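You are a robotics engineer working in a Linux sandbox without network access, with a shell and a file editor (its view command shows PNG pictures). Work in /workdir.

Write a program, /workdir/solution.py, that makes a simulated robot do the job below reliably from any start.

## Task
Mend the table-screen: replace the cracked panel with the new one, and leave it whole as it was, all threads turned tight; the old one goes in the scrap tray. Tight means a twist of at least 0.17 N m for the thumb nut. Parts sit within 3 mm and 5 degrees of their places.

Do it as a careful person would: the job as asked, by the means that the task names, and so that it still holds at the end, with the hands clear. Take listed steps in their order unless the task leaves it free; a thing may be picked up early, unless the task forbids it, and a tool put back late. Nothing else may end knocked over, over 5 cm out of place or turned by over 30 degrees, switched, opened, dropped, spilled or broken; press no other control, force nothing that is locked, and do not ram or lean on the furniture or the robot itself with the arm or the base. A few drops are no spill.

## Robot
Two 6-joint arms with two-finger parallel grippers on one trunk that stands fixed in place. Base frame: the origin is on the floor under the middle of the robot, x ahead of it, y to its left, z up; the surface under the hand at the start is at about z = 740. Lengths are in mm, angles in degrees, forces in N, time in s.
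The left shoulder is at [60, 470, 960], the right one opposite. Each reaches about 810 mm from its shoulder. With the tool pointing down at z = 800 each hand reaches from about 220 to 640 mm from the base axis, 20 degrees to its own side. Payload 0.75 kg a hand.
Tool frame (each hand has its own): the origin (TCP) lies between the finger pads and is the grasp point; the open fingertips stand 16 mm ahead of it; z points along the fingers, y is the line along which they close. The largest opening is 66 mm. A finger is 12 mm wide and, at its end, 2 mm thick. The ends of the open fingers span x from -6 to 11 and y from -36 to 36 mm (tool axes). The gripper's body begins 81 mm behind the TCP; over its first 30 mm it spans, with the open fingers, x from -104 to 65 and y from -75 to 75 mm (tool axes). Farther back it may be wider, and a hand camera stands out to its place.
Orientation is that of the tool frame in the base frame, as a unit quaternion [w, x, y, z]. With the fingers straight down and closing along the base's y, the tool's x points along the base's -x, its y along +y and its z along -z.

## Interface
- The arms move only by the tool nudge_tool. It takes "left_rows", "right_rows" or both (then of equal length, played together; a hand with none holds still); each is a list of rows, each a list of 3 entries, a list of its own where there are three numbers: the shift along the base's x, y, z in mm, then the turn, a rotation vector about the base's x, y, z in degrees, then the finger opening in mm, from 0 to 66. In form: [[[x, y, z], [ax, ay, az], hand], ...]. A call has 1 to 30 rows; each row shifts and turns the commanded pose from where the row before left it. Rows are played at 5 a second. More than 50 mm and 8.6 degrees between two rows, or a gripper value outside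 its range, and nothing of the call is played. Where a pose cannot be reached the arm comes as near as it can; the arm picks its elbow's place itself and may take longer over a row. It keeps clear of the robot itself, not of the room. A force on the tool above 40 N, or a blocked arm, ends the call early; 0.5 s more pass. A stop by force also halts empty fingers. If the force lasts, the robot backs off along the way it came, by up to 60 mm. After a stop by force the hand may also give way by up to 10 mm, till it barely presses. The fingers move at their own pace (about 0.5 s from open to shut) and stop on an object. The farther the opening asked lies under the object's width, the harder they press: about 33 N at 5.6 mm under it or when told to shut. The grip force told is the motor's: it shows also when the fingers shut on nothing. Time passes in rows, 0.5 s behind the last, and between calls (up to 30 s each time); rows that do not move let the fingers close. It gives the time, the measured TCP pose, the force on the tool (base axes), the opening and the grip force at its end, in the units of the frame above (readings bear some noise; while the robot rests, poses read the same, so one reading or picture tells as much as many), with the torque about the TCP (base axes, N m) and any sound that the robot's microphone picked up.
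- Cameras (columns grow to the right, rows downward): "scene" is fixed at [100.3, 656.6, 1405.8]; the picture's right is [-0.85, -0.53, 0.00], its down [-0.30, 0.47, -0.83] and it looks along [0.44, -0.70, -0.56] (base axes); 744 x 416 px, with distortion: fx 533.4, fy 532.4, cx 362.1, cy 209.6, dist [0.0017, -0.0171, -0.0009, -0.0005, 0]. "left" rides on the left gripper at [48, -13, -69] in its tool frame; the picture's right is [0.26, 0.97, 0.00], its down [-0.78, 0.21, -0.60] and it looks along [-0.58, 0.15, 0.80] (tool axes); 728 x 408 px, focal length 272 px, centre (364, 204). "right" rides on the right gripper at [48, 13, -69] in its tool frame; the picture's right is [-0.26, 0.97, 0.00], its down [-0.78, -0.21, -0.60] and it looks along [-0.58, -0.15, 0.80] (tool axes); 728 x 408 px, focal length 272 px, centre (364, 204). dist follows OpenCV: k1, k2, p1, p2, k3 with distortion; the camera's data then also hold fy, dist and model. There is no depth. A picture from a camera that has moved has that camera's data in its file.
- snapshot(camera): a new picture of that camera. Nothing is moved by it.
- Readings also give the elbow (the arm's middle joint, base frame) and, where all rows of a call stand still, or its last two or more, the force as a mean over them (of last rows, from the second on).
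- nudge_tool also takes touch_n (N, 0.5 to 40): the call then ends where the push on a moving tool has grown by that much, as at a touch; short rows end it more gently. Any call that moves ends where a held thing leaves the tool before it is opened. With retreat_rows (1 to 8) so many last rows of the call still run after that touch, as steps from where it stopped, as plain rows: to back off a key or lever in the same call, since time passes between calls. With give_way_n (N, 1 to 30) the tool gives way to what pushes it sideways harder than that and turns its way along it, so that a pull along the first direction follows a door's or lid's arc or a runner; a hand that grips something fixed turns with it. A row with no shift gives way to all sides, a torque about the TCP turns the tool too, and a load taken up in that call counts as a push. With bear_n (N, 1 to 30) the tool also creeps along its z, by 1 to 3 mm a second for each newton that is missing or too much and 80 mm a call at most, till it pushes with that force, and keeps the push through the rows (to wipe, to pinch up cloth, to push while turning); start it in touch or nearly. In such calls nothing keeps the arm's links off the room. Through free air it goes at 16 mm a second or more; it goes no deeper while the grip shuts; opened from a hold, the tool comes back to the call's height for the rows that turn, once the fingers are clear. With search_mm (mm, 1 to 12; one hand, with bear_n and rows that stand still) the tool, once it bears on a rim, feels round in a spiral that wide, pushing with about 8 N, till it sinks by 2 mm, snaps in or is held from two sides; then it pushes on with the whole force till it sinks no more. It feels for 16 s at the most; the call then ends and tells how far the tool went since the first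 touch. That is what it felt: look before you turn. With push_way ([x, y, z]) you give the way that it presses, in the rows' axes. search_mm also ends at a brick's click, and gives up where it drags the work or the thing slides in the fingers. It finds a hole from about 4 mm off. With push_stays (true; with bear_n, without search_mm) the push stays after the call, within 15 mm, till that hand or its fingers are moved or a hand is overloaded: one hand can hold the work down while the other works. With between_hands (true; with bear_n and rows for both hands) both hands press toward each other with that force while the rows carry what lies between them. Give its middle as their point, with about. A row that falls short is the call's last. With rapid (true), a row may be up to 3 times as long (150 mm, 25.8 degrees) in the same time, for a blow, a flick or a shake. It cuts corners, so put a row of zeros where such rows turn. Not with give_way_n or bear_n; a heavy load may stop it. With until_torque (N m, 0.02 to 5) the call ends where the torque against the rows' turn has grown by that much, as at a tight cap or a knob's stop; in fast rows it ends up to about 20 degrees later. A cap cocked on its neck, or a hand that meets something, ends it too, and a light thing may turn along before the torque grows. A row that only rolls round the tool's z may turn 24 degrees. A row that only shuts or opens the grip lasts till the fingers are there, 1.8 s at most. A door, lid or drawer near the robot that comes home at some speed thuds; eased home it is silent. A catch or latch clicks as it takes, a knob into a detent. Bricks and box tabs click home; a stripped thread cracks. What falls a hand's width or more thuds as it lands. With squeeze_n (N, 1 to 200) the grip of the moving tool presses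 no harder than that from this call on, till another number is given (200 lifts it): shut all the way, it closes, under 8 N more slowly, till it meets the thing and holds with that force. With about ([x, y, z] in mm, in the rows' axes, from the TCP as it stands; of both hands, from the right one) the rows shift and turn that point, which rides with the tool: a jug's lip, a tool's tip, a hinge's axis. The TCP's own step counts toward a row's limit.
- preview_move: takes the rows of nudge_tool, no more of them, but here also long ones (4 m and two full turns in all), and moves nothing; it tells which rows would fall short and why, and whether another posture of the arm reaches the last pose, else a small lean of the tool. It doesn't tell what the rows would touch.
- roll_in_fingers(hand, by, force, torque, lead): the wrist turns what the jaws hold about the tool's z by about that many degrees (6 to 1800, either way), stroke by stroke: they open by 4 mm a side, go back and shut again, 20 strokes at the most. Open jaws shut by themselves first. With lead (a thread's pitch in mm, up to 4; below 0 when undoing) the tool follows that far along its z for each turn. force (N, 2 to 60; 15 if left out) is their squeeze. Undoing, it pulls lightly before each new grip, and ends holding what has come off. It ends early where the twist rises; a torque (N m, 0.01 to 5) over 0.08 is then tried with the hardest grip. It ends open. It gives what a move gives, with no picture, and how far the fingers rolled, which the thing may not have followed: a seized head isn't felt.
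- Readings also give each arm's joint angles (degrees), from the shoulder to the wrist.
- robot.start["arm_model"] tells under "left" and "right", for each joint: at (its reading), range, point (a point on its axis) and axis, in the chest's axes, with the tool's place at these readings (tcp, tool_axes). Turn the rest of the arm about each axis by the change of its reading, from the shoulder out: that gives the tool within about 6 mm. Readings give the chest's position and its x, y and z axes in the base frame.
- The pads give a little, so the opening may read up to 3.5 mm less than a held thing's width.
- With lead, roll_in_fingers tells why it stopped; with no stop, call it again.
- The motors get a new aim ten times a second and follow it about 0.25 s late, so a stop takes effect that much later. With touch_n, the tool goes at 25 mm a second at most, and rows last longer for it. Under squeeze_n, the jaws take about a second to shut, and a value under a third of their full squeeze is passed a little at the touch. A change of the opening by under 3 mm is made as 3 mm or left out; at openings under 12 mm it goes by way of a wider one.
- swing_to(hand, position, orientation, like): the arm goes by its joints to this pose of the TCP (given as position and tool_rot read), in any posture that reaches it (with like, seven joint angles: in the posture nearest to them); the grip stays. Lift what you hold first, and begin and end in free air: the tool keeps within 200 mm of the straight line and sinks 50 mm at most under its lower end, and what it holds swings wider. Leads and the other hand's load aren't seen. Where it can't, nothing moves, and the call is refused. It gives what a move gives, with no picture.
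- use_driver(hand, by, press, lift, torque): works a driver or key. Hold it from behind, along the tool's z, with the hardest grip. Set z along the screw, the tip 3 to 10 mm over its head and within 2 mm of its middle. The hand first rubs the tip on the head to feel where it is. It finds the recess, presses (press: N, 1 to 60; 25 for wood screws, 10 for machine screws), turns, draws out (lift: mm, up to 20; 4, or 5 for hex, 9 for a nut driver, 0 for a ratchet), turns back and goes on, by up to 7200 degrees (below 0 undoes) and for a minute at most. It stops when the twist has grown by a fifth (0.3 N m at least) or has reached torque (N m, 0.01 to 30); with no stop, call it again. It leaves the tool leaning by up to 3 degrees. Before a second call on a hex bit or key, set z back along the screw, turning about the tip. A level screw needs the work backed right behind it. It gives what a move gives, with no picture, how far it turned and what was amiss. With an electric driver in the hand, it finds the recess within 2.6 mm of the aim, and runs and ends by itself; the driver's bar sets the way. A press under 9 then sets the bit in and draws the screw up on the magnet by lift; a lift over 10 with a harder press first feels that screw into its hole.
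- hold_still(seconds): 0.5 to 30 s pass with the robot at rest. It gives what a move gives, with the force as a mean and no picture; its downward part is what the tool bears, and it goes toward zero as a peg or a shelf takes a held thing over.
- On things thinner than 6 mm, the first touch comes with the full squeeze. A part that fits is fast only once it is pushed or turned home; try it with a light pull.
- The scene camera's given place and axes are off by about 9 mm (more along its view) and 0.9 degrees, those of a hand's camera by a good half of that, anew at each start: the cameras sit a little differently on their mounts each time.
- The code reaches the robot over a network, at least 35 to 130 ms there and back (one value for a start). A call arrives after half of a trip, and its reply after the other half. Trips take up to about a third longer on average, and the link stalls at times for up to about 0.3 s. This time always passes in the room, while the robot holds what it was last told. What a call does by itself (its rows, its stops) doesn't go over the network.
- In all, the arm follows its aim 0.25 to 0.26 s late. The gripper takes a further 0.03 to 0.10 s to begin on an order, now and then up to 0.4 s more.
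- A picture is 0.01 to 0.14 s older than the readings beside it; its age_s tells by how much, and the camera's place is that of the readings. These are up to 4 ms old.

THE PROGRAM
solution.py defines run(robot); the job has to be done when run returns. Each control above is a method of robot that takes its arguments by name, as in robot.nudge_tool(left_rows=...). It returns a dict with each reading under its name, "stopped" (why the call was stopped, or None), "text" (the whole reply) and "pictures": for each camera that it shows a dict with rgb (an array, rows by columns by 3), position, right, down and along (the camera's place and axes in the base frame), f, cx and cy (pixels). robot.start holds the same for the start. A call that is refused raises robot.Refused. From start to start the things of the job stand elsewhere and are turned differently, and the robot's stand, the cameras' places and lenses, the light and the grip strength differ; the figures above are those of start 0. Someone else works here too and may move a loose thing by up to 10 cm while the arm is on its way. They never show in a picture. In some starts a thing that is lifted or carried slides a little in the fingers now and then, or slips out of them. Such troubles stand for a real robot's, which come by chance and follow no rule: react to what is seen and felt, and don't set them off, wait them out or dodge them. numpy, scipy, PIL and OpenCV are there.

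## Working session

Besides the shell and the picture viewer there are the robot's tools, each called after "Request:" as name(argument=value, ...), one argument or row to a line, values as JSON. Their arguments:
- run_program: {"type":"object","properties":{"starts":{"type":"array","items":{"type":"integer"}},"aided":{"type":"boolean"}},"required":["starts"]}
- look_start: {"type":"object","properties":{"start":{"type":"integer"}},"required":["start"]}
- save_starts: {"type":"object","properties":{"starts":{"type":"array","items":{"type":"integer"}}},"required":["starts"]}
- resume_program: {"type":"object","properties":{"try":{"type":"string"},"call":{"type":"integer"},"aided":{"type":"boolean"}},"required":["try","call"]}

Start 0 reads:
time: 0.0
left_position: [263.6, 119.6, 1095.2]
left_tool_rot: [-0.004, 0.002, 1.0, 0.006]
left_wrist_force: [-0.1, 0.0, 0.7]
left_torque: [0.01, -0.01, -0.02]
left_grip_width: 65.9
left_grasp_force: 0.0
left_joint angles: [59.8, 10.3, 0.0, 70.0, 0.0, 100.5, 59.6]
left_elbow: [116.2, 372.9, 1244.1]
right_position: [339.6, -95.0, 1033.8]
right_tool_rot: [-0.005, -0.003, 1.0, -0.007]
right_wrist_force: [0.6, 1.1, 0.6]
right_torque: [0.01, 0.03, 0.0]
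right_grip_width: 65.9
right_grasp_force: 0.0
right_joint angles: [53.3, 23.0, 0.0, 63.1, 0.0, 94.9, 53.0]
right_elbow: [163.1, -332.2, 1213.0]
chest position: [-0.0, 0.1, 959.9]
chest axes: [[1.0, 0.0, 0.0], [0.0, 1.0, 0.0], [0.0, 0.0, 1.0]]
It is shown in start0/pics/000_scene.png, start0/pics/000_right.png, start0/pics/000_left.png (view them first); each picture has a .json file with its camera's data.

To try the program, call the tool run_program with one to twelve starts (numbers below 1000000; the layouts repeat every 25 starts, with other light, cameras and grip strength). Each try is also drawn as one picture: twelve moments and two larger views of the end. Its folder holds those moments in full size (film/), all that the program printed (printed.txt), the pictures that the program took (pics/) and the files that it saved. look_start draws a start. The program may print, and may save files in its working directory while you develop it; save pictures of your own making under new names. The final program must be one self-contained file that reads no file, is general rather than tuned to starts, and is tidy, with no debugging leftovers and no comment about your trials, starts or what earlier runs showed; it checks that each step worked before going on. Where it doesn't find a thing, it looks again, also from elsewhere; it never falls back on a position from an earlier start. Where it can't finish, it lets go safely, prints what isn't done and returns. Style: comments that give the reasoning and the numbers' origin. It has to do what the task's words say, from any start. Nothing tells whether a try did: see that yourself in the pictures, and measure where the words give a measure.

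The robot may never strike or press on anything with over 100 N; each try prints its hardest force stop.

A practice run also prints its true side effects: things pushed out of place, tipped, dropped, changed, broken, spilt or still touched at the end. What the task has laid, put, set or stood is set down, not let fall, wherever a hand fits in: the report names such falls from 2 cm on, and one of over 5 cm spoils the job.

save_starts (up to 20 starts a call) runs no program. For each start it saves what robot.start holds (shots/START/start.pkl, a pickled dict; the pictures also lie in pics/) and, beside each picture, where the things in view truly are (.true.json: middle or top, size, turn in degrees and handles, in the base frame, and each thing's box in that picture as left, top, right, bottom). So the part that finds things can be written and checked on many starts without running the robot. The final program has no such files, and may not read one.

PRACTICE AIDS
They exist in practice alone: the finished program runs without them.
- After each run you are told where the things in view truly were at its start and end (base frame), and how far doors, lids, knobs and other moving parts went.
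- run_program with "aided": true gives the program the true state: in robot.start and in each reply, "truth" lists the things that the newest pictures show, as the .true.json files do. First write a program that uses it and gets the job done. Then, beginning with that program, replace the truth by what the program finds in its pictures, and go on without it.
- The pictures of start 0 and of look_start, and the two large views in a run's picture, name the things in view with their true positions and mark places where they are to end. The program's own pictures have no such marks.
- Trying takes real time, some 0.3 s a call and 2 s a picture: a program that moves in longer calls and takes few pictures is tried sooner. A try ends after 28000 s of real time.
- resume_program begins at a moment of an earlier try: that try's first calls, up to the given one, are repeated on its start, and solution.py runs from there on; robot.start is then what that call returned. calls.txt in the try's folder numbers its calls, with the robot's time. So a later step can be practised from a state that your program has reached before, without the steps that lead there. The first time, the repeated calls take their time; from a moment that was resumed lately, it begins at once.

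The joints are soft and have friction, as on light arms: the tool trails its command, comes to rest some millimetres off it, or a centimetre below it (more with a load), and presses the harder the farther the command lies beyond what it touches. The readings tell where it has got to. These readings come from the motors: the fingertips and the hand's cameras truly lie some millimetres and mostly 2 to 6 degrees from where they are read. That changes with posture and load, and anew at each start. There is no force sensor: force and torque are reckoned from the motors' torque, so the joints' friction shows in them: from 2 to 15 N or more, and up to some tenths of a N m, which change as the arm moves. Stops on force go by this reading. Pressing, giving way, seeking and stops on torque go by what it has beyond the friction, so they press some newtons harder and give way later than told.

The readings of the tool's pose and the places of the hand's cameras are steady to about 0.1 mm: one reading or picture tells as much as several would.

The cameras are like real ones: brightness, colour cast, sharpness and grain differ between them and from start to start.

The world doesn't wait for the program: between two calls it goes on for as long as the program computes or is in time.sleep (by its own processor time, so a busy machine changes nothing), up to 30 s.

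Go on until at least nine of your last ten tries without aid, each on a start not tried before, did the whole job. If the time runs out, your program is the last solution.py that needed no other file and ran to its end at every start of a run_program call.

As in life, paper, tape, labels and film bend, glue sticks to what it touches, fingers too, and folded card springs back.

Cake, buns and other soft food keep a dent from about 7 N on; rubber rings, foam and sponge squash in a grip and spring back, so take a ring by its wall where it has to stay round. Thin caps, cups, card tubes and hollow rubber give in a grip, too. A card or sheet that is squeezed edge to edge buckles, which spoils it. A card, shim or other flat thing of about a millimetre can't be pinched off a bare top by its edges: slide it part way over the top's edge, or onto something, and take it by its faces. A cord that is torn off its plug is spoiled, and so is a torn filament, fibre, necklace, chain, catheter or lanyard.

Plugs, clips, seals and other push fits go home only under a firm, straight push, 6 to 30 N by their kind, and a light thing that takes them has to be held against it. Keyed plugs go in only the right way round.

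```bash
cd /workdir; ls -laR . | head -50; cat start0/pics/*.json; nproc; free -g; python3 -c "import cv2, scipy, numpy; print(cv2.__version__, scipy.__version__, numpy.__version__)"
```

```text
.:
total 16
drwxr-xr-x  4 agent agent 4096 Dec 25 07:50 .
drwxr-xr-x 22 root  root  4096 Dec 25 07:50 ..
drwxr-xr-x  2 agent agent 4096 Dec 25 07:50 pics
drwxr-xr-x  3 agent agent 4096 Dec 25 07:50 start0

./pics:
total 8
drwxr-xr-x 2 agent agent 4096 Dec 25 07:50 .
drwxr-xr-x 4 agent agent 4096 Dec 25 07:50 ..

./start0:
total 12
drwxr-xr-x 3 agent agent 4096 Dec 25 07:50 .
drwxr-xr-x 4 agent agent 4096 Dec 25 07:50 ..
drwxr-xr-x 2 agent agent 4096 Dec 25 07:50 pics

./start0/pics:
total 1324
drwxr-xr-x 2 agent agent   4096 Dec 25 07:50 .
drwxr-xr-x 3 agent agent   4096 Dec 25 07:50 ..
-rw-r--r-- 1 agent agent    195 Jan  1  1970 000_left.json
-rw-r--r-- 1 agent agent 438740 Jan  1  1970 000_left.png
-rw-r--r-- 1 agent agent    196 Jan  1  1970 000_right.json
-rw-r--r-- 1 agent agent 459329 Jan  1  1970 000_right.png
-rw-r--r-- 1 agent agent    277 Jan  1  1970 000_scene.json
-rw-r--r-- 1 agent agent 426681 Jan  1  1970 000_scene.png
{"position": [215.9, 105.9, 1164.6], "right": [-0.2516, 0.9678, 0.0133], "down": [0.7802, 0.1947, 0.5944], "along": [0.5727, 0.1599, -0.804], "f": 272.3, "cx": 364.0, "cy": 204.0, "age_s": 0.044}{"position": [292.1, -81.3, 1104.0], "right": [0.2524, 0.9675, -0.0165], "down": [0.782, -0.194, 0.5923], "along": [0.5699, -0.1623, -0.8055], "f": 272.3, "cx": 364.0, "cy": 204.0, "age_s": 0.039}{"position": [100.3, 656.6, 1405.8], "right": [-0.8464, -0.5325, 0.0], "down": [-0.2969, 0.4719, -0.8301], "along": [0.4421, -0.7026, -0.5576], "f": 533.4, "cx": 362.1, "cy": 209.6, "fy": 532.4, "dist": [0.0017, -0.0171, -0.0009, -0.0005, 0], "model": "radial", "age_s":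 0.038}2
               total        used        free      shared  buff/cache   available
Mem:               3           0           3           0           0           3
Swap:              0           0           0
4.12.0 1.16.1 2.3.5
```

View /workdir/start0/pics/000_scene.png

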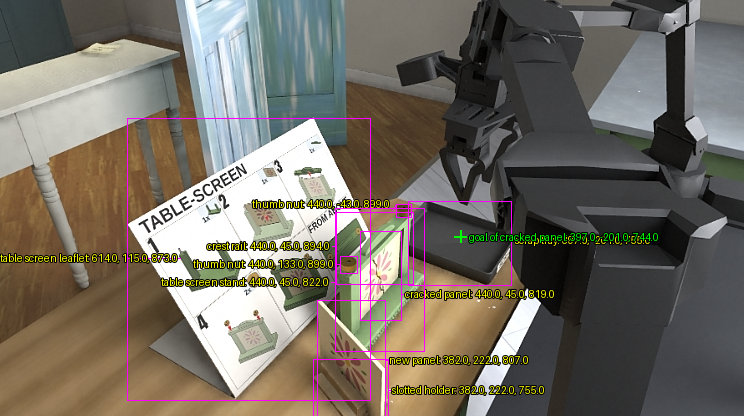

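View /workdir/start0/pics/000_right.png

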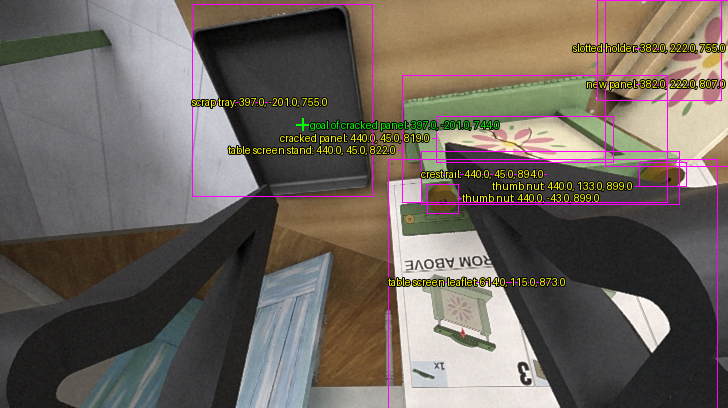

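View /workdir/start0/pics/000_left.png

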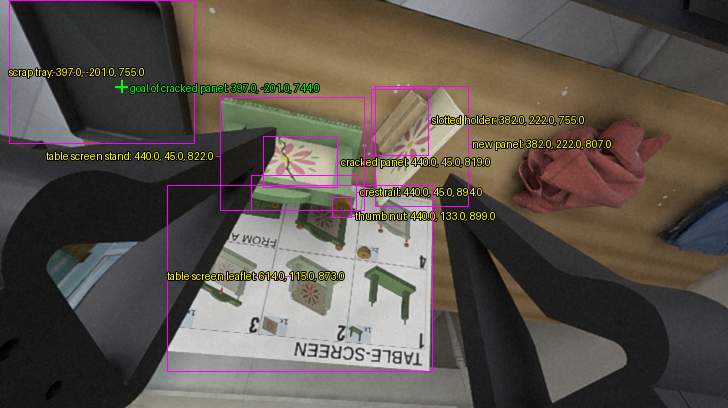

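Request:
save_starts(
  starts=[0,1,2,3,4,5,6,7,8,9,10,11],
)

```text
shots/0: start.pkl, pics/000_scene.true.json, pics/000_right.true.json, pics/000_left.true.json
shots/1: start.pkl, pics/000_scene.true.json, pics/000_right.true.json, pics/000_left.true.json
shots/2: start.pkl, pics/000_scene.true.json, pics/000_right.true.json, pics/000_left.true.json
shots/3: start.pkl, pics/000_scene.true.json, pics/000_right.true.json, pics/000_left.true.json
shots/4: start.pkl, pics/000_scene.true.json, pics/000_right.true.json, pics/000_left.true.json
shots/5: start.pkl, pics/000_scene.true.json, pics/000_right.true.json, pics/000_left.true.json
shots/6: start.pkl, pics/000_scene.true.json, pics/000_right.true.json, pics/000_left.true.json
shots/7: start.pkl, pics/000_scene.true.json, pics/000_right.true.json, pics/000_left.true.json
shots/8: start.pkl, pics/000_scene.true.json, pics/000_right.true.json, pics/000_left.true.json
shots/9: start.pkl, pics/000_scene.true.json, pics/000_right.true.json, pics/000_left.true.json
shots/10: start.pkl, pics/000_scene.true.json, pics/000_right.true.json, pics/000_left.true.json
shots/11: start.pkl, pics/000_scene.true.json, pics/000_right.true.json, pics/000_left.true.json
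```

```bash
cd /workdir; ls -R shots/0; cat shots/0/pics/*.true.json; python3 -c "
import pickle
d=pickle.load(open('shots/0/start.pkl','rb'))
for k,v in d.items():
    if k=='pictures':
        for c,p in v.items(): print(c,{a:(b if a!='rgb' else b.shape) for a,b in p.items()})
    else: print(k,':',v)
"
```

```text
shots/0:
pics
start.pkl

shots/0/pics:
000_left.json
000_left.png
000_left.true.json
000_right.json
000_right.png
000_right.true.json
000_scene.json
000_scene.png
000_scene.true.json
{"time_s": 0.0, "things": [{"name": "new panel", "centre": [382.0, 222.0, 807.0], "size": [161.0, 6.0, 118.0], "yaw": -23.0, "tilt": 0, "foot_top_z": [748.0, 866.0], "box": [375, 86, 468, 206]}, {"name": "crest rail", "centre": [440.0, 45.0, 894.0], "size": [208.0, 24.0, 29.0], "yaw": -90.0, "tilt": 0, "foot_top_z": [880.0, 909.0], "box": [251, 175, 356, 210]}, {"name": "thumb nut", "centre": [440.0, 133.0, 899.0], "size": [25.0, 25.0, 15.0], "yaw": -90.0, "tilt": 0, "foot_top_z": [892.0, 907.0], "box": [332, 197, 351, 217]}, {"name": "thumb nut", "centre": [440.0, -43.0, 899.0], "size": [25.0, 25.0, 15.0], "yaw": -90.0, "tilt": 0, "foot_top_z": [892.0, 907.0]}, {"name": "cracked panel", "centre": [440.0, 45.0, 819.0], "size": [161.0, 6.0, 118.0], "yaw": -90.0, "tilt": 0, "foot_top_z": [760.0, 878.0], "box": [263, 136, 337, 187]}, {"name": "scrap tray", "top": [397.0, -201.0, 744.0], "size": [164.0, 214.0], "yaw": -91.0}, {"name": "scrap tray", "centre": [397.0, -201.0, 755.0], "size": [170.0, 220.0, 30.0], "yaw": -91.0, "tilt": 0, "foot_top_z": [740.0, 770.0], "box": [9, 0, 194, 143]}, {"name": "table screen stand", "centre": [440.0, 45.0, 822.0], "size": [220.0, 84.0, 165.0], "yaw": -90.0, "tilt": 0, "foot_top_z": [740.0, 905.0], "box": [220, 97, 364, 210]}, {"name": "slotted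 holder", "centre": [382.0, 222.0, 755.0], "size": [100.0, 70.0, 30.0], "yaw": -23.0, "tilt": 0, "foot_top_z": [740.0, 770.0], "box": [371, 89, 428, 155]}, {"name": "table screen leaflet", "centre": [614.0, 115.0, 873.0], "size": [420.0, 193.0, 265.0], "yaw": -90.0, "tilt": 0, "foot_top_z": [740.0, 1005.0], "box": [167, 185, 432, 371]}]}{"time_s": 0.0, "things": [{"name": "new panel", "centre": [382.0, 222.0, 807.0], "size": [161.0, 6.0, 118.0], "yaw": -23.0, "tilt": 0, "foot_top_z": [748.0, 866.0], "box": [605, 0, 728, 166]}, {"name": "crest rail", "centre": [440.0, 45.0, 894.0], "size": [208.0, 24.0, 29.0], "yaw": -90.0, "tilt": 0, "foot_top_z": [880.0, 909.0], "box": [421, 151, 679, 204]}, {"name": "thumb nut", "centre": [440.0, 133.0, 899.0], "size": [25.0, 25.0, 15.0], "yaw": -90.0, "tilt": 0, "foot_top_z": [892.0, 907.0], "box": [639, 162, 686, 186]}, {"name": "thumb nut", "centre": [440.0, -43.0, 899.0], "size": [25.0, 25.0, 15.0], "yaw": -90.0, "tilt": 0, "foot_top_z": [892.0, 907.0], "box": [427, 184, 458, 213]}, {"name": "cracked panel", "centre": [440.0, 45.0, 819.0], "size": [161.0, 6.0, 118.0], "yaw": -90.0, "tilt": 0, "foot_top_z": [760.0, 878.0], "box": [436, 116, 613, 162]}, {"name": "scrap tray", "top": [397.0, -201.0, 744.0], "size": [164.0, 214.0], "yaw": -91.0}, {"name": "scrap tray", "centre": [397.0, -201.0, 755.0], "size": [170.0, 220.0, 30.0], "yaw": -91.0, "tilt": 0, "foot_top_z": [740.0, 770.0], "box": [192, 4, 372, 196]}, {"name": "table screen stand", "centre": [440.0, 45.0, 822.0], "size": [220.0, 84.0, 165.0], "yaw": -90.0, "tilt": 0, "foot_top_z": [740.0, 905.0], "box": [402, 75, 667, 202]}, {"name": "slotted holder", "centre": [382.0, 222.0, 755.0], "size": [100.0, 70.0, 30.0], "yaw": -23.0, "tilt": 0, "foot_top_z": [740.0, 770.0], "box":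 [597, 0, 721, 100]}, {"name": "table screen leaflet", "centre": [614.0, 115.0, 873.0], "size": [420.0, 193.0, 265.0], "yaw": -90.0, "tilt": 0, "foot_top_z": [740.0, 1005.0], "box": [388, 159, 717, 408]}]}{"time_s": 0.0, "things": [{"name": "new panel", "centre": [382.0, 222.0, 807.0], "size": [161.0, 6.0, 118.0], "yaw": -23.0, "tilt": 0, "foot_top_z": [748.0, 866.0], "box": [317, 300, 385, 426]}, {"name": "crest rail", "centre": [440.0, 45.0, 894.0], "size": [208.0, 24.0, 29.0], "yaw": -90.0, "tilt": 0, "foot_top_z": [880.0, 909.0], "box": [336, 212, 413, 284]}, {"name": "thumb nut", "centre": [440.0, 133.0, 899.0], "size": [25.0, 25.0, 15.0], "yaw": -90.0, "tilt": 0, "foot_top_z": [892.0, 907.0], "box": [340, 256, 357, 273]}, {"name": "thumb nut", "centre": [440.0, -43.0, 899.0], "size": [25.0, 25.0, 15.0], "yaw": -90.0, "tilt": 0, "foot_top_z": [892.0, 907.0], "box": [396, 204, 411, 217]}, {"name": "cracked panel", "centre": [440.0, 45.0, 819.0], "size": [161.0, 6.0, 118.0], "yaw": -90.0, "tilt": 0, "foot_top_z": [760.0, 878.0], "box": [360, 231, 401, 320]}, {"name": "scrap tray", "top": [397.0, -201.0, 744.0], "size": [164.0, 214.0], "yaw": -91.0}, {"name": "scrap tray", "centre": [397.0, -201.0, 755.0], "size": [170.0, 220.0, 30.0], "yaw": -91.0, "tilt": 0, "foot_top_z": [740.0, 770.0], "box": [408, 201, 511, 285]}, {"name": "table screen stand", "centre": [440.0, 45.0, 822.0], "size": [220.0, 84.0, 165.0], "yaw": -90.0, "tilt": 0, "foot_top_z": [740.0, 905.0], "box": [335, 208, 424, 351]}, {"name": "slotted holder", "centre": [382.0, 222.0, 755.0], "size": [100.0, 70.0, 30.0], "yaw": -23.0, "tilt": 0, "foot_top_z": [740.0, 770.0], "box": [313, 359, 388, 426]}, {"name": "table screen leaflet", "centre": [614.0, 115.0, 873.0], "size": [420.0, 193.0, 265.0], "yaw": -90.0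, "tilt": 0, "foot_top_z": [740.0, 1005.0], "box": [127, 118, 370, 400]}]}stopped : None
text : time: 0.0
left_position: [263.6, 119.6, 1095.2]
left_tool_rot: [-0.004, 0.002, 1.0, 0.006]
left_wrist_force: [-0.1, 0.0, 0.7]
left_torque: [0.01, -0.01, -0.02]
left_grip_width: 65.9
left_grasp_force: 0.0
left_joint angles: [59.8, 10.3, 0.0, 70.0, 0.0, 100.5, 59.6]
left_elbow: [116.2, 372.9, 1244.1]
right_position: [339.6, -95.0, 1033.8]
right_tool_rot: [-0.005, -0.003, 1.0, -0.007]
right_wrist_force: [0.6, 1.1, 0.6]
right_torque: [0.01, 0.03, 0.0]
right_grip_width: 65.9
right_grasp_force: 0.0
right_joint angles: [53.3, 23.0, 0.0, 63.1, 0.0, 94.9, 53.0]
right_elbow: [163.1, -332.2, 1213.0]
chest position: [-0.0, 0.1, 959.9]
chest axes: [[1.0, 0.0, 0.0], [0.0, 1.0, 0.0], [0.0, 0.0, 1.0]]
time : 0.0
left_position : [263.6, 119.6, 1095.2]
left_tool_rot : [-0.004, 0.002, 1.0, 0.006]
left_wrist_force : [-0.1, 0.0, 0.7]
left_torque : [0.01, -0.01, -0.02]
left_grip_width : 65.9
left_grasp_force : 0.0
left_joint angles : [59.8, 10.3, 0.0, 70.0, 0.0, 100.5, 59.6]
left_elbow : [116.2, 372.9, 1244.1]
right_position : [339.6, -95.0, 1033.8]
right_tool_rot : [-0.005, -0.003, 1.0, -0.007]
right_wrist_force : [0.6, 1.1, 0.6]
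right_torque : [0.01, 0.03, 0.0]
right_grip_width : 65.9
right_grasp_force : 0.0
right_joint angles : [53.3, 23.0, 0.0, 63.1, 0.0, 94.9, 53.0]
right_elbow : [163.1, -332.2, 1213.0]
chest position : [-0.0, 0.1, 959.9]
chest axes : [[1.0, 0.0, 0.0], [0.0, 1.0, 0.0], [0.0, 0.0, 1.0]]
scene {'position': array([ 100.3,  656.6, 1405.8]), 'right': array([-0.8464, -0.5325,  0.    ]), 'down': array([-0.2969,  0.4719, -0.8301]), 'along': array([ 0.4421, -0.7026, -0.5576]), 'f': 533.4, 'cx': 362.1, 'cy': 209.6, 'fy': 532.4, 'dist': array([ 0.0017, -0.0171, -0.0009, -0.0005,  0.    ]), 'model': 'radial', 'age_s': 0.038, 'rgb': (416, 744, 3)}
right {'position': array([ 292.1,  -81.3, 1104. ]), 'right': array([ 0.2524,  0.9675, -0.0165]), 'down': array([ 0.782 , -0.194 ,  0.5923]), 'along': array([ 0.5699, -0.1623, -0.8055]), 'f': 272.3, 'cx': 364.0, 'cy': 204.0, 'age_s': 0.039, 'rgb': (408, 728, 3)}
left {'position': array([ 215.9,  105.9, 1164.6]), 'right': array([-0.2516,  0.9678,  0.0133]), 'down': array([0.7802, 0.1947, 0.5944]), 'along': array([ 0.5727,  0.1599, -0.804 ]), 'f': 272.3, 'cx': 364.0, 'cy': 204.0, 'age_s': 0.044, 'rgb': (408, 728, 3)}
arm_model : {'left': {'at': [59.84, 10.34, 0.0, 70.0, 0.0, 100.5, 59.6], 'range': [[-175.0, 175.0], [-104.0, 70.0], [0.0, 0.0], [2.0, 178.0], [-175.0, 175.0], [-105.0, 126.0], [-175.0, 175.0]], 'point': [[60.0, 470.0, -48.0], [60.0, 470.0, 0.0], [60.0, 470.0, 0.0], [116.5, 372.8, 284.4], [215.6, 202.3, 318.0], [265.1, 117.1, 334.8], [264.3, 118.4, 230.1]], 'axis': [[0.0, 0.0, -1.0], [0.8646, 0.5025, 0.0], [0.0, 0.0, 0.0], [0.8646, 0.5025, 0.0], [-0.4953, 0.8523, -0.1679], [0.8646, 0.5025, 0.0], [0.0073, -0.0126, 0.9999]], 'slides': [False, False, False, False, False, False, False], 'tcp': [263.7, 119.6, 135.1], 'tool_axes': [[-1.0, 0.0034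, 0.0066], [0.0034, 0.9999, 0.0126], [-0.0065, 0.0126, -0.9999]]}, 'right': {'at': [53.31, 22.99, 0.0, 63.1, 0.01, 94.93, 53.0], 'range': [[-175.0, 175.0], [-104.0, 70.0], [0.0, 0.0], [2.0, 178.0], [-175.0, 175.0], [-105.0, 126.0], [-175.0, 175.0]], 'point': [[60.0, -470.0, -48.1], [60.0, -470.0, 0.0], [60.0, -470.0, 0.0], [162.8, -332.1, 252.9], [282.0, -172.1, 266.6], [341.6, -92.1, 273.4], [340.5, -93.6, 168.7]], 'axis': [[0.0, 0.0, 1.0], [-0.8019, 0.5975, 0.0], [0.0, 0.0, 0.0], [-0.8019, 0.5975, 0.0], [0.5961, 0.8, 0.0683], [-0.8019, 0.5975, 0.0002], [-0.0107, -0.014, -0.9998]], 'slides': [False, False, False, False, False, False, False], 'tcp': [339.5, -94.9, 73.7], 'tool_axes': [[-0.9999, -0.0046, 0.01], [-0.0048, 0.9999, -0.014], [-0.0099, -0.014, -0.9999]]}}
```

Request:
save_starts(
  starts=[12,13,14,15,16,17,18,19,20,21,22,23,24],
)

```text
shots/12: start.pkl, pics/000_scene.true.json, pics/000_right.true.json, pics/000_left.true.json
shots/13: start.pkl, pics/000_scene.true.json, pics/000_right.true.json, pics/000_left.true.json
shots/14: start.pkl, pics/000_scene.true.json, pics/000_right.true.json, pics/000_left.true.json
shots/15: start.pkl, pics/000_scene.true.json, pics/000_right.true.json, pics/000_left.true.json
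shots/16: start.pkl, pics/000_scene.true.json, pics/000_right.true.json, pics/000_left.true.json
shots/17: start.pkl, pics/000_scene.true.json, pics/000_right.true.json, pics/000_left.true.json
shots/18: start.pkl, pics/000_scene.true.json, pics/000_right.true.json, pics/000_left.true.json
shots/19: start.pkl, pics/000_scene.true.json, pics/000_right.true.json, pics/000_left.true.json
shots/20: start.pkl, pics/000_scene.true.json, pics/000_right.true.json, pics/000_left.true.json
shots/21: start.pkl, pics/000_scene.true.json, pics/000_right.true.json, pics/000_left.true.json
shots/22: start.pkl, pics/000_scene.true.json, pics/000_right.true.json, pics/000_left.true.json
shots/23: start.pkl, pics/000_scene.true.json, pics/000_right.true.json, pics/000_left.true.json
shots/24: start.pkl, pics/000_scene.true.json, pics/000_right.true.json, pics/000_left.true.json
```

```bash
cd /workdir; mkdir -p dev; cat > dev/lay.py <<'E'
import pickle,json,glob
for s in range(25):
    d=pickle.load(open(f'shots/{s}/start.pkl','rb'))
    T={}
    for f in glob.glob(f'shots/{s}/pics/*.true.json'):
        for t in json.load(open(f))['things']:
            if 'centre' in t: T[(t['name'],tuple(t['centre']))]=t
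    print('---',s,'L',d['left_position'],'R',d['right_position'],'chest',d['chest position'],'cam',d['pictures']['scene']['position'],d['pictures']['scene']['along'],d['pictures']['scene']['f'],d['pictures']['left']['f'], d['pictures']['left']['rgb'].shape,d['pictures']['scene']['rgb'].shape)
    for k in sorted(T): t=T[k]; print('   ',t['name'],t['centre'],t['size'],t['yaw'])
E
python3 dev/lay.py
```

```text
--- 0 L [263.6, 119.6, 1095.2] R [339.6, -95.0, 1033.8] chest [-0.0, 0.1, 959.9] cam [ 100.3  656.6 1405.8] [ 0.4421 -0.7026 -0.5576] 533.4 272.3 (408, 728, 3) (416, 744, 3)
    cracked panel [440.0, 45.0, 819.0] [161.0, 6.0, 118.0] -90.0
    crest rail [440.0, 45.0, 894.0] [208.0, 24.0, 29.0] -90.0
    new panel [382.0, 222.0, 807.0] [161.0, 6.0, 118.0] -23.0
    scrap tray [397.0, -201.0, 755.0] [170.0, 220.0, 30.0] -91.0
    slotted holder [382.0, 222.0, 755.0] [100.0, 70.0, 30.0] -23.0
    table screen leaflet [614.0, 115.0, 873.0] [420.0, 193.0, 265.0] -90.0
    table screen stand [440.0, 45.0, 822.0] [220.0, 84.0, 165.0] -90.0
    thumb nut [440.0, -43.0, 899.0] [25.0, 25.0, 15.0] -90.0
    thumb nut [440.0, 133.0, 899.0] [25.0, 25.0, 15.0] -90.0
--- 1 L [367.2, 199.1, 1034.7] R [280.9, -66.5, 1069.4] chest [-0.0, -0.0, 959.9] cam [ 118.2  645.  1482.5] [ 0.3656 -0.6649 -0.6514] 510.5 272.3 (408, 728, 3) (416, 744, 3)
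    cracked panel [490.0, 95.0, 819.0] [161.0, 6.0, 118.0] -90.0
    crest rail [490.0, 95.0, 894.0] [208.0, 24.0, 29.0] -90.0
    new panel [454.0, 308.0, 807.0] [161.0, 6.0, 118.0] 10.0
    scrap tray [421.0, -149.0, 755.0] [170.0, 220.0, 30.0] -90.0
    slotted holder [454.0, 308.0, 755.0] [100.0, 70.0, 30.0] 10.0
    table screen leaflet [693.0, 169.0, 873.0] [420.0, 193.0, 265.0] -98.0
    table screen stand [490.0, 95.0, 822.0] [220.0, 84.0, 165.0] -90.0
    thumb nut [490.0, 7.0, 899.0] [25.0, 25.0, 15.0] -90.0
    thumb nut [490.0, 183.0, 899.0] [25.0, 25.0, 15.0] -90.0
--- 2 L [305.5, 177.7, 1080.1] R [282.0, -58.3, 1074.3] chest [-0.1, -0.1, 960.1] cam [ 5.0000e-01 -7.8550e+02  1.7675e+03] [ 0.265   0.6736 -0.69  ] 573.9 272.3 (408, 728, 3) (416, 744, 3)
    cracked panel [440.0, 95.0, 819.0] [161.0, 6.0, 118.0] -90.0
    crest rail [440.0, 95.0, 894.0] [208.0, 24.0, 29.0] -90.0
    new panel [340.0, 305.0, 807.0] [161.0, 6.0, 118.0] 34.0
    scrap tray [432.0, -148.0, 755.0] [170.0, 220.0, 30.0] -89.0
    slotted holder [340.0, 305.0, 755.0] [100.0, 70.0, 30.0] 34.0
    table screen leaflet [637.0, 219.0, 873.0] [420.0, 193.0, 265.0] -84.0
    table screen stand [440.0, 95.0, 822.0] [220.0, 84.0, 165.0] -90.0
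    thumb nut [440.0, 7.0, 899.0] [25.0, 25.0, 15.0] -90.0
    thumb nut [440.0, 183.0, 899.0] [25.0, 25.0, 15.0] -90.0
--- 3 L [346.5, 63.9, 1033.7] R [316.3, -156.3, 1034.7] chest [-0.2, 0.2, 959.9] cam [  -84.3 -1148.4  1366.8] [ 0.3331  0.8666 -0.3715] 573.9 272.3 (408, 728, 3) (416, 744, 3)
    cracked panel [440.0, -55.0, 819.0] [161.0, 6.0, 118.0] -90.0
    crest rail [440.0, -55.0, 894.0] [208.0, 24.0, 29.0] -90.0
    new panel [341.0, 151.0, 807.0] [161.0, 6.0, 118.0] 12.0
    scrap tray [369.0, -302.0, 755.0] [170.0, 220.0, 30.0] -91.0
    slotted holder [341.0, 151.0, 755.0] [100.0, 70.0, 30.0] 12.0
    table screen leaflet [614.0, 15.0, 873.0] [420.0, 193.0, 265.0] -90.0
    table screen stand [440.0, -55.0, 822.0] [220.0, 84.0, 165.0] -90.0
    thumb nut [440.0, -143.0, 899.0] [25.0, 25.0, 15.0] -90.0
    thumb nut [440.0, 33.0, 899.0] [25.0, 25.0, 15.0] -90.0
--- 4 L [325.1, 263.0, 1093.5] R [336.7, -102.9, 1033.7] chest [0.2, 0.1, 960.0] cam [  59.8  739.6 1357.5] [ 0.4799 -0.704  -0.5236] 573.9 272.3 (408, 728, 3) (416, 744, 3)
    cracked panel [490.0, 95.0, 819.0] [161.0, 6.0, 118.0] -90.0
    crest rail [490.0, 95.0, 894.0] [208.0, 24.0, 29.0] -90.0
    new panel [405.0, 278.0, 807.0] [161.0, 6.0, 118.0] -1.0
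    scrap tray [421.0, -129.0, 755.0] [170.0, 220.0, 30.0] -89.0
    slotted holder [405.0, 278.0, 755.0] [100.0, 70.0, 30.0] -1.0
    table screen stand [490.0, 95.0, 822.0] [220.0, 84.0, 165.0] -90.0
    thumb nut [490.0, 7.0, 899.0] [25.0, 25.0, 15.0] -90.0
    thumb nut [490.0, 183.0, 899.0] [25.0, 25.0, 15.0] -90.0
--- 5 L [309.6, 171.6, 1107.4] R [276.0, -83.5, 1076.2] chest [0.1, 0.1, 959.9] cam [  15.6 -751.8 1176.9] [ 0.4073  0.8632 -0.2984] 534.2 272.3 (408, 728, 3) (416, 744, 3)
    cracked panel [440.0, 45.0, 819.0] [161.0, 6.0, 118.0] -90.0
    crest rail [440.0, 45.0, 894.0] [208.0, 24.0, 29.0] -90.0
    new panel [380.0, 229.0, 807.0] [161.0, 6.0, 118.0] -7.0
    scrap tray [401.0, -197.0, 755.0] [170.0, 220.0, 30.0] -92.0
    slotted holder [380.0, 229.0, 755.0] [100.0, 70.0, 30.0] -7.0
    table screen leaflet [606.0, 168.0, 873.0] [420.0, 193.0, 265.0] -90.0
    table screen stand [440.0, 45.0, 822.0] [220.0, 84.0, 165.0] -90.0
    thumb nut [440.0, -43.0, 899.0] [25.0, 25.0, 15.0] -90.0
    thumb nut [440.0, 133.0, 899.0] [25.0, 25.0, 15.0] -90.0
--- 6 L [337.9, 102.5, 1033.8] R [401.1, -294.2, 1035.2] chest [0.1, 0.2, 960.1] cam [ -35.6 -803.2 1141.1] [ 0.4779  0.8423 -0.2493] 547.1 272.3 (408, 728, 3) (416, 744, 3)
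    cracked panel [440.0, -55.0, 819.0] [161.0, 6.0, 118.0] -90.0
    crest rail [440.0, -55.0, 894.0] [208.0, 24.0, 29.0] -90.0
    new panel [429.0, 141.0, 807.0] [161.0, 6.0, 118.0] -9.0Traceback (most recent call last):
  File "/workdir/dev/lay.py", line 9, in <module>
    for k in sorted(T): t=T[k]; print('   ',t['name'],t['centre'],t['size'],t['yaw'])
                                                                  ~^^^^^^^^
KeyError: 'size'
```

```bash
cd /workdir; cat > dev/lay.py <<'E'
import pickle,json,glob
for s in range(25):
    d=pickle.load(open(f'shots/{s}/start.pkl','rb'))
    T={}
    for f in glob.glob(f'shots/{s}/pics/*.true.json'):
        for t in json.load(open(f))['things']:
            if 'centre' in t: T[(t['name'],tuple(t['centre']))]=t
    o=f"{s:2d} L{[round(v) for v in d['left_position']]} R{[round(v) for v in d['right_position']]} "
    for k in sorted(T):
        t=T[k]
        if t['name'] in('crest rail','thumb nut','cracked panel','slotted holder'): continue
        o+=f" {t['name'][-7:]}{[round(v) for v in t['centre']]}y{t.get('yaw')}"
        if t['name'] not in ('new panel','scrap tray','table screen leaflet','table screen stand'): o+=str(t)
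    print(o, [ (T[k]['name'][:5],T[k].get('size')) for k in sorted(T) if T[k]['name'] in ('new panel','table screen stand','scrap tray')] if s in (0,7,13,20) else '')
E
python3 dev/lay.py
cat > dev/mont.py <<'E'
import pickle,sys,numpy as np
from PIL import Image
ss=[int(a) for a in sys.argv[2:]]
rows=[]
for s in ss:
    d=pickle.load(open(f'shots/{s}/start.pkl','rb'))
    rows.append(np.hstack([d['pictures'][c]['rgb'][:408,:728] for c in('scene','left','right')]))
Image.fromarray(np.vstack(rows)).save(sys.argv[1])
E
python3 dev/mont.py dev/m1.png 0 1 2 3; python3 dev/mont.py dev/m2.png 4 5 6 7
```

```text
 0 L[264, 120, 1095] R[340, -95, 1034]  w panel[382, 222, 807]y-23.0 ap tray[397, -201, 755]y-91.0 leaflet[614, 115, 873]y-90.0 n stand[440, 45, 822]y-90.0 [('new p', [161.0, 6.0, 118.0]), ('scrap', [170.0, 220.0, 30.0]), ('table', [220.0, 84.0, 165.0])]
 1 L[367, 199, 1035] R[281, -66, 1069]  w panel[454, 308, 807]y10.0 ap tray[421, -149, 755]y-90.0 leaflet[693, 169, 873]y-98.0 n stand[490, 95, 822]y-90.0 
 2 L[306, 178, 1080] R[282, -58, 1074]  w panel[340, 305, 807]y34.0 ap tray[432, -148, 755]y-89.0 leaflet[637, 219, 873]y-84.0 n stand[440, 95, 822]y-90.0 
 3 L[346, 64, 1034] R[316, -156, 1035]  w panel[341, 151, 807]y12.0 ap tray[369, -302, 755]y-91.0 leaflet[614, 15, 873]y-90.0 n stand[440, -55, 822]y-90.0 
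 4 L[325, 263, 1094] R[337, -103, 1034]  w panel[405, 278, 807]y-1.0 ap tray[421, -129, 755]y-89.0 n stand[490, 95, 822]y-90.0 
 5 L[310, 172, 1107] R[276, -84, 1076]  w panel[380, 229, 807]y-7.0 ap tray[401, -197, 755]y-92.0 leaflet[606, 168, 873]y-90.0 n stand[440, 45, 822]y-90.0 
 6 L[338, 102, 1034] R[401, -294, 1035]  w panel[429, 141, 807]y-9.0 t-shirt[383, 450, 770]yNone{'name': 'red t-shirt', 'centre': [383.0, 450.0, 770.0], 'corners': [[290.0, 545.0, 755.0], [373.0, 344.0, 753.0], [496.0, 414.0, 746.0], [384.0, 550.0, 749.0]], 'top_z': 828.0, 'own_corners': [[306.0, 471.0, 742.0], [372.0, 421.0, 745.0], [371.0, 364.0, 741.0], [328.0, 539.0, 741.0]], 'lies_open': 0.18, 'neck': [482.0, 425.0, 749.0], 'box': [505, 89, 702, 210]} ap tray[366, -268, 755]y-91.0 leaflet[637, 34, 873]y-94.0 n stand[440, -55, 822]y-90.0 
 7 L[287, 208, 1130] R[284, -50, 1060]  w panel[376, 268, 807]y-4.0 ap tray[375, -139, 755]y-86.0 n stand[440, 95, 822]y-90.0 [('new p', [161.0, 6.0, 118.0]), ('scrap', [170.0, 220.0, 30.0]), ('table', [220.0, 84.0, 165.0])]
 8 L[361, 284, 1070] R[343, -82, 1034]  w panel[377, 275, 807]y4.0 t-shirt[383, 600, 770]yNone{'name': 'red t-shirt', 'centre': [383.0, 600.0, 770.0], 'corners': [[290.0, 695.0, 755.0], [373.0, 494.0, 753.0], [496.0, 564.0, 746.0], [384.0, 700.0, 749.0]], 'top_z': 828.0, 'own_corners': [[306.0, 621.0, 742.0], [372.0, 571.0, 745.0], [371.0, 514.0, 741.0], [328.0, 689.0, 741.0]], 'lies_open': 0.18, 'neck': [482.0, 575.0, 749.0], 'box': [484, 13, 668, 159]} ap tray[425, -142, 755]y-93.0 leaflet[614, 193, 873]y-93.0 n stand[440, 95, 822]y-90.0 
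 9 L[308, 173, 1073] R[274, -90, 1090]  w panel[384, 214, 807]y-10.0 ap tray[373, -176, 755]y-87.0 leaflet[628, 183, 873]y-98.0 n stand[440, 45, 822]y-90.0 
10 L[318, 153, 1035] R[366, -201, 1035]  w panel[409, 220, 807]y-13.0 t-shirt[383, 500, 770]yNone{'name': 'red t-shirt', 'centre': [383.0, 500.0, 770.0], 'corners': [[290.0, 595.0, 755.0], [373.0, 394.0, 753.0], [496.0, 464.0, 746.0], [384.0, 600.0, 749.0]], 'top_z': 828.0, 'own_corners': [[306.0, 521.0, 742.0], [372.0, 471.0, 745.0], [371.0, 414.0, 741.0], [328.0, 589.0, 741.0]], 'lies_open': 0.18, 'neck': [482.0, 475.0, 749.0], 'box': [508, 117, 700, 234]} ap tray[386, -234, 755]y-96.0 leaflet[610, 94, 873]y-87.0 n stand[440, -5, 822]y-90.0 
11 L[281, 215, 1124] R[348, -56, 1033]  w panel[393, 316, 807]y5.0 ap tray[391, -90, 755]y-96.0 leaflet[612, 237, 873]y-87.0 n stand[440, 145, 822]y-90.0 
12 L[340, 93, 1034] R[313, -163, 1035]  w panel[343, 140, 807]y-7.0 t-shirt[383, 450, 770]yNone{'name': 'red t-shirt', 'centre': [383.0, 450.0, 770.0], 'corners': [[290.0, 545.0, 755.0], [373.0, 344.0, 753.0], [496.0, 414.0, 746.0], [384.0, 550.0, 749.0]], 'top_z': 828.0, 'own_corners': [[306.0, 471.0, 742.0], [372.0, 421.0, 745.0], [371.0, 364.0, 741.0], [328.0, 539.0, 741.0]], 'lies_open': 0.18, 'neck': [482.0, 425.0, 749.0], 'box': [527, 67, 728, 203]} ap tray[398, -291, 755]y-91.0 leaflet[617, 27, 873]y-89.0 n stand[440, -55, 822]y-90.0 
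13 L[280, 65, 1077] R[359, -212, 1035]  w panel[353, 156, 807]y-16.0 ap tray[417, -283, 755]y-82.0 leaflet[612, 88, 873]y-87.0 n stand[440, -55, 822]y-90.0 [('new p', [161.0, 6.0, 118.0]), ('scrap', [170.0, 220.0, 30.0]), ('table', [220.0, 84.0, 165.0])]
14 L[365, 294, 1090] R[286, -35, 1086]  w panel[378, 265, 807]y-12.0 t-shirt[383, 600, 770]yNone{'name': 'red t-shirt', 'centre': [383.0, 600.0, 770.0], 'corners': [[290.0, 695.0, 755.0], [373.0, 494.0, 753.0], [496.0, 564.0, 746.0], [384.0, 700.0, 749.0]], 'top_z': 828.0, 'own_corners': [[306.0, 621.0, 742.0], [372.0, 571.0, 745.0], [371.0, 514.0, 741.0], [328.0, 689.0, 741.0]], 'lies_open': 0.18, 'neck': [482.0, 575.0, 749.0], 'box': [494, 5, 693, 152]} ap tray[404, -144, 755]y-88.0 leaflet[621, 192, 873]y-84.0 n stand[440, 95, 822]y-90.0 
15 L[332, 120, 1034] R[307, -175, 1074]  w panel[364, 183, 807]y7.0 ap tray[369, -227, 755]y-92.0 leaflet[633, 71, 873]y-95.0 n stand[440, -5, 822]y-90.0 
16 L[265, 115, 1078] R[305, -177, 1103]  w panel[374, 177, 807]y-30.0 ap tray[462, -238, 755]y-82.0 leaflet[620, 100, 873]y-87.0 n stand[440, -5, 822]y-90.0 
17 L[329, 258, 1073] R[348, -58, 1033]  w panel[414, 284, 807]y26.0 ap tray[452, -145, 755]y-92.0 leaflet[680, 224, 873]y-85.0 n stand[490, 95, 822]y-90.0 
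18 L[346, 234, 1057] R[350, -38, 1033]  w panel[413, 290, 807]y30.0 ap tray[400, -133, 755]y-95.0 leaflet[604, 237, 873]y-90.0 n stand[440, 95, 822]y-90.0 
19 L[336, 249, 1111] R[346, -64, 1034]  w panel[384, 290, 807]y-20.0 ap tray[440, -129, 755]y-89.0 leaflet[638, 199, 873]y-91.0 n stand[440, 95, 822]y-90.0 
20 L[334, 114, 1034] R[332, -118, 1034]  w panel[429, 172, 807]y15.0 ap tray[437, -230, 755]y-88.0 leaflet[634, 106, 873]y-93.0 n stand[440, -5, 822]y-90.0 [('new p', [161.0, 6.0, 118.0]), ('scrap', [170.0, 220.0, 30.0]), ('table', [220.0, 84.0, 165.0])]
21 L[301, 184, 1074] R[284, -50, 1056]  w panel[448, 322, 807]y-33.0 ap tray[492, -119, 755]y-91.0 n stand[490, 95, 822]y-90.0 
22 L[301, 187, 1086] R[339, -96, 1034]  w panel[372, 261, 807]y-18.0 ap tray[402, -182, 755]y-92.0 leaflet[644, 154, 873]y-96.0 n stand[440, 45, 822]y-90.0 
23 L[343, 83, 1034] R[301, -186, 1084]  w panel[340, 124, 807]y-15.0 ap tray[461, -286, 755]y-94.0 leaflet[638, 52, 873]y-90.0 n stand[440, -55, 822]y-90.0 
24 L[337, 105, 1034] R[315, -159, 1035]  w panel[412, 183, 807]y-16.0 ap tray[374, -234, 755]y-92.0 leaflet[614, 65, 873]y-90.0 n stand[440, -5, 822]y-90.0 
```

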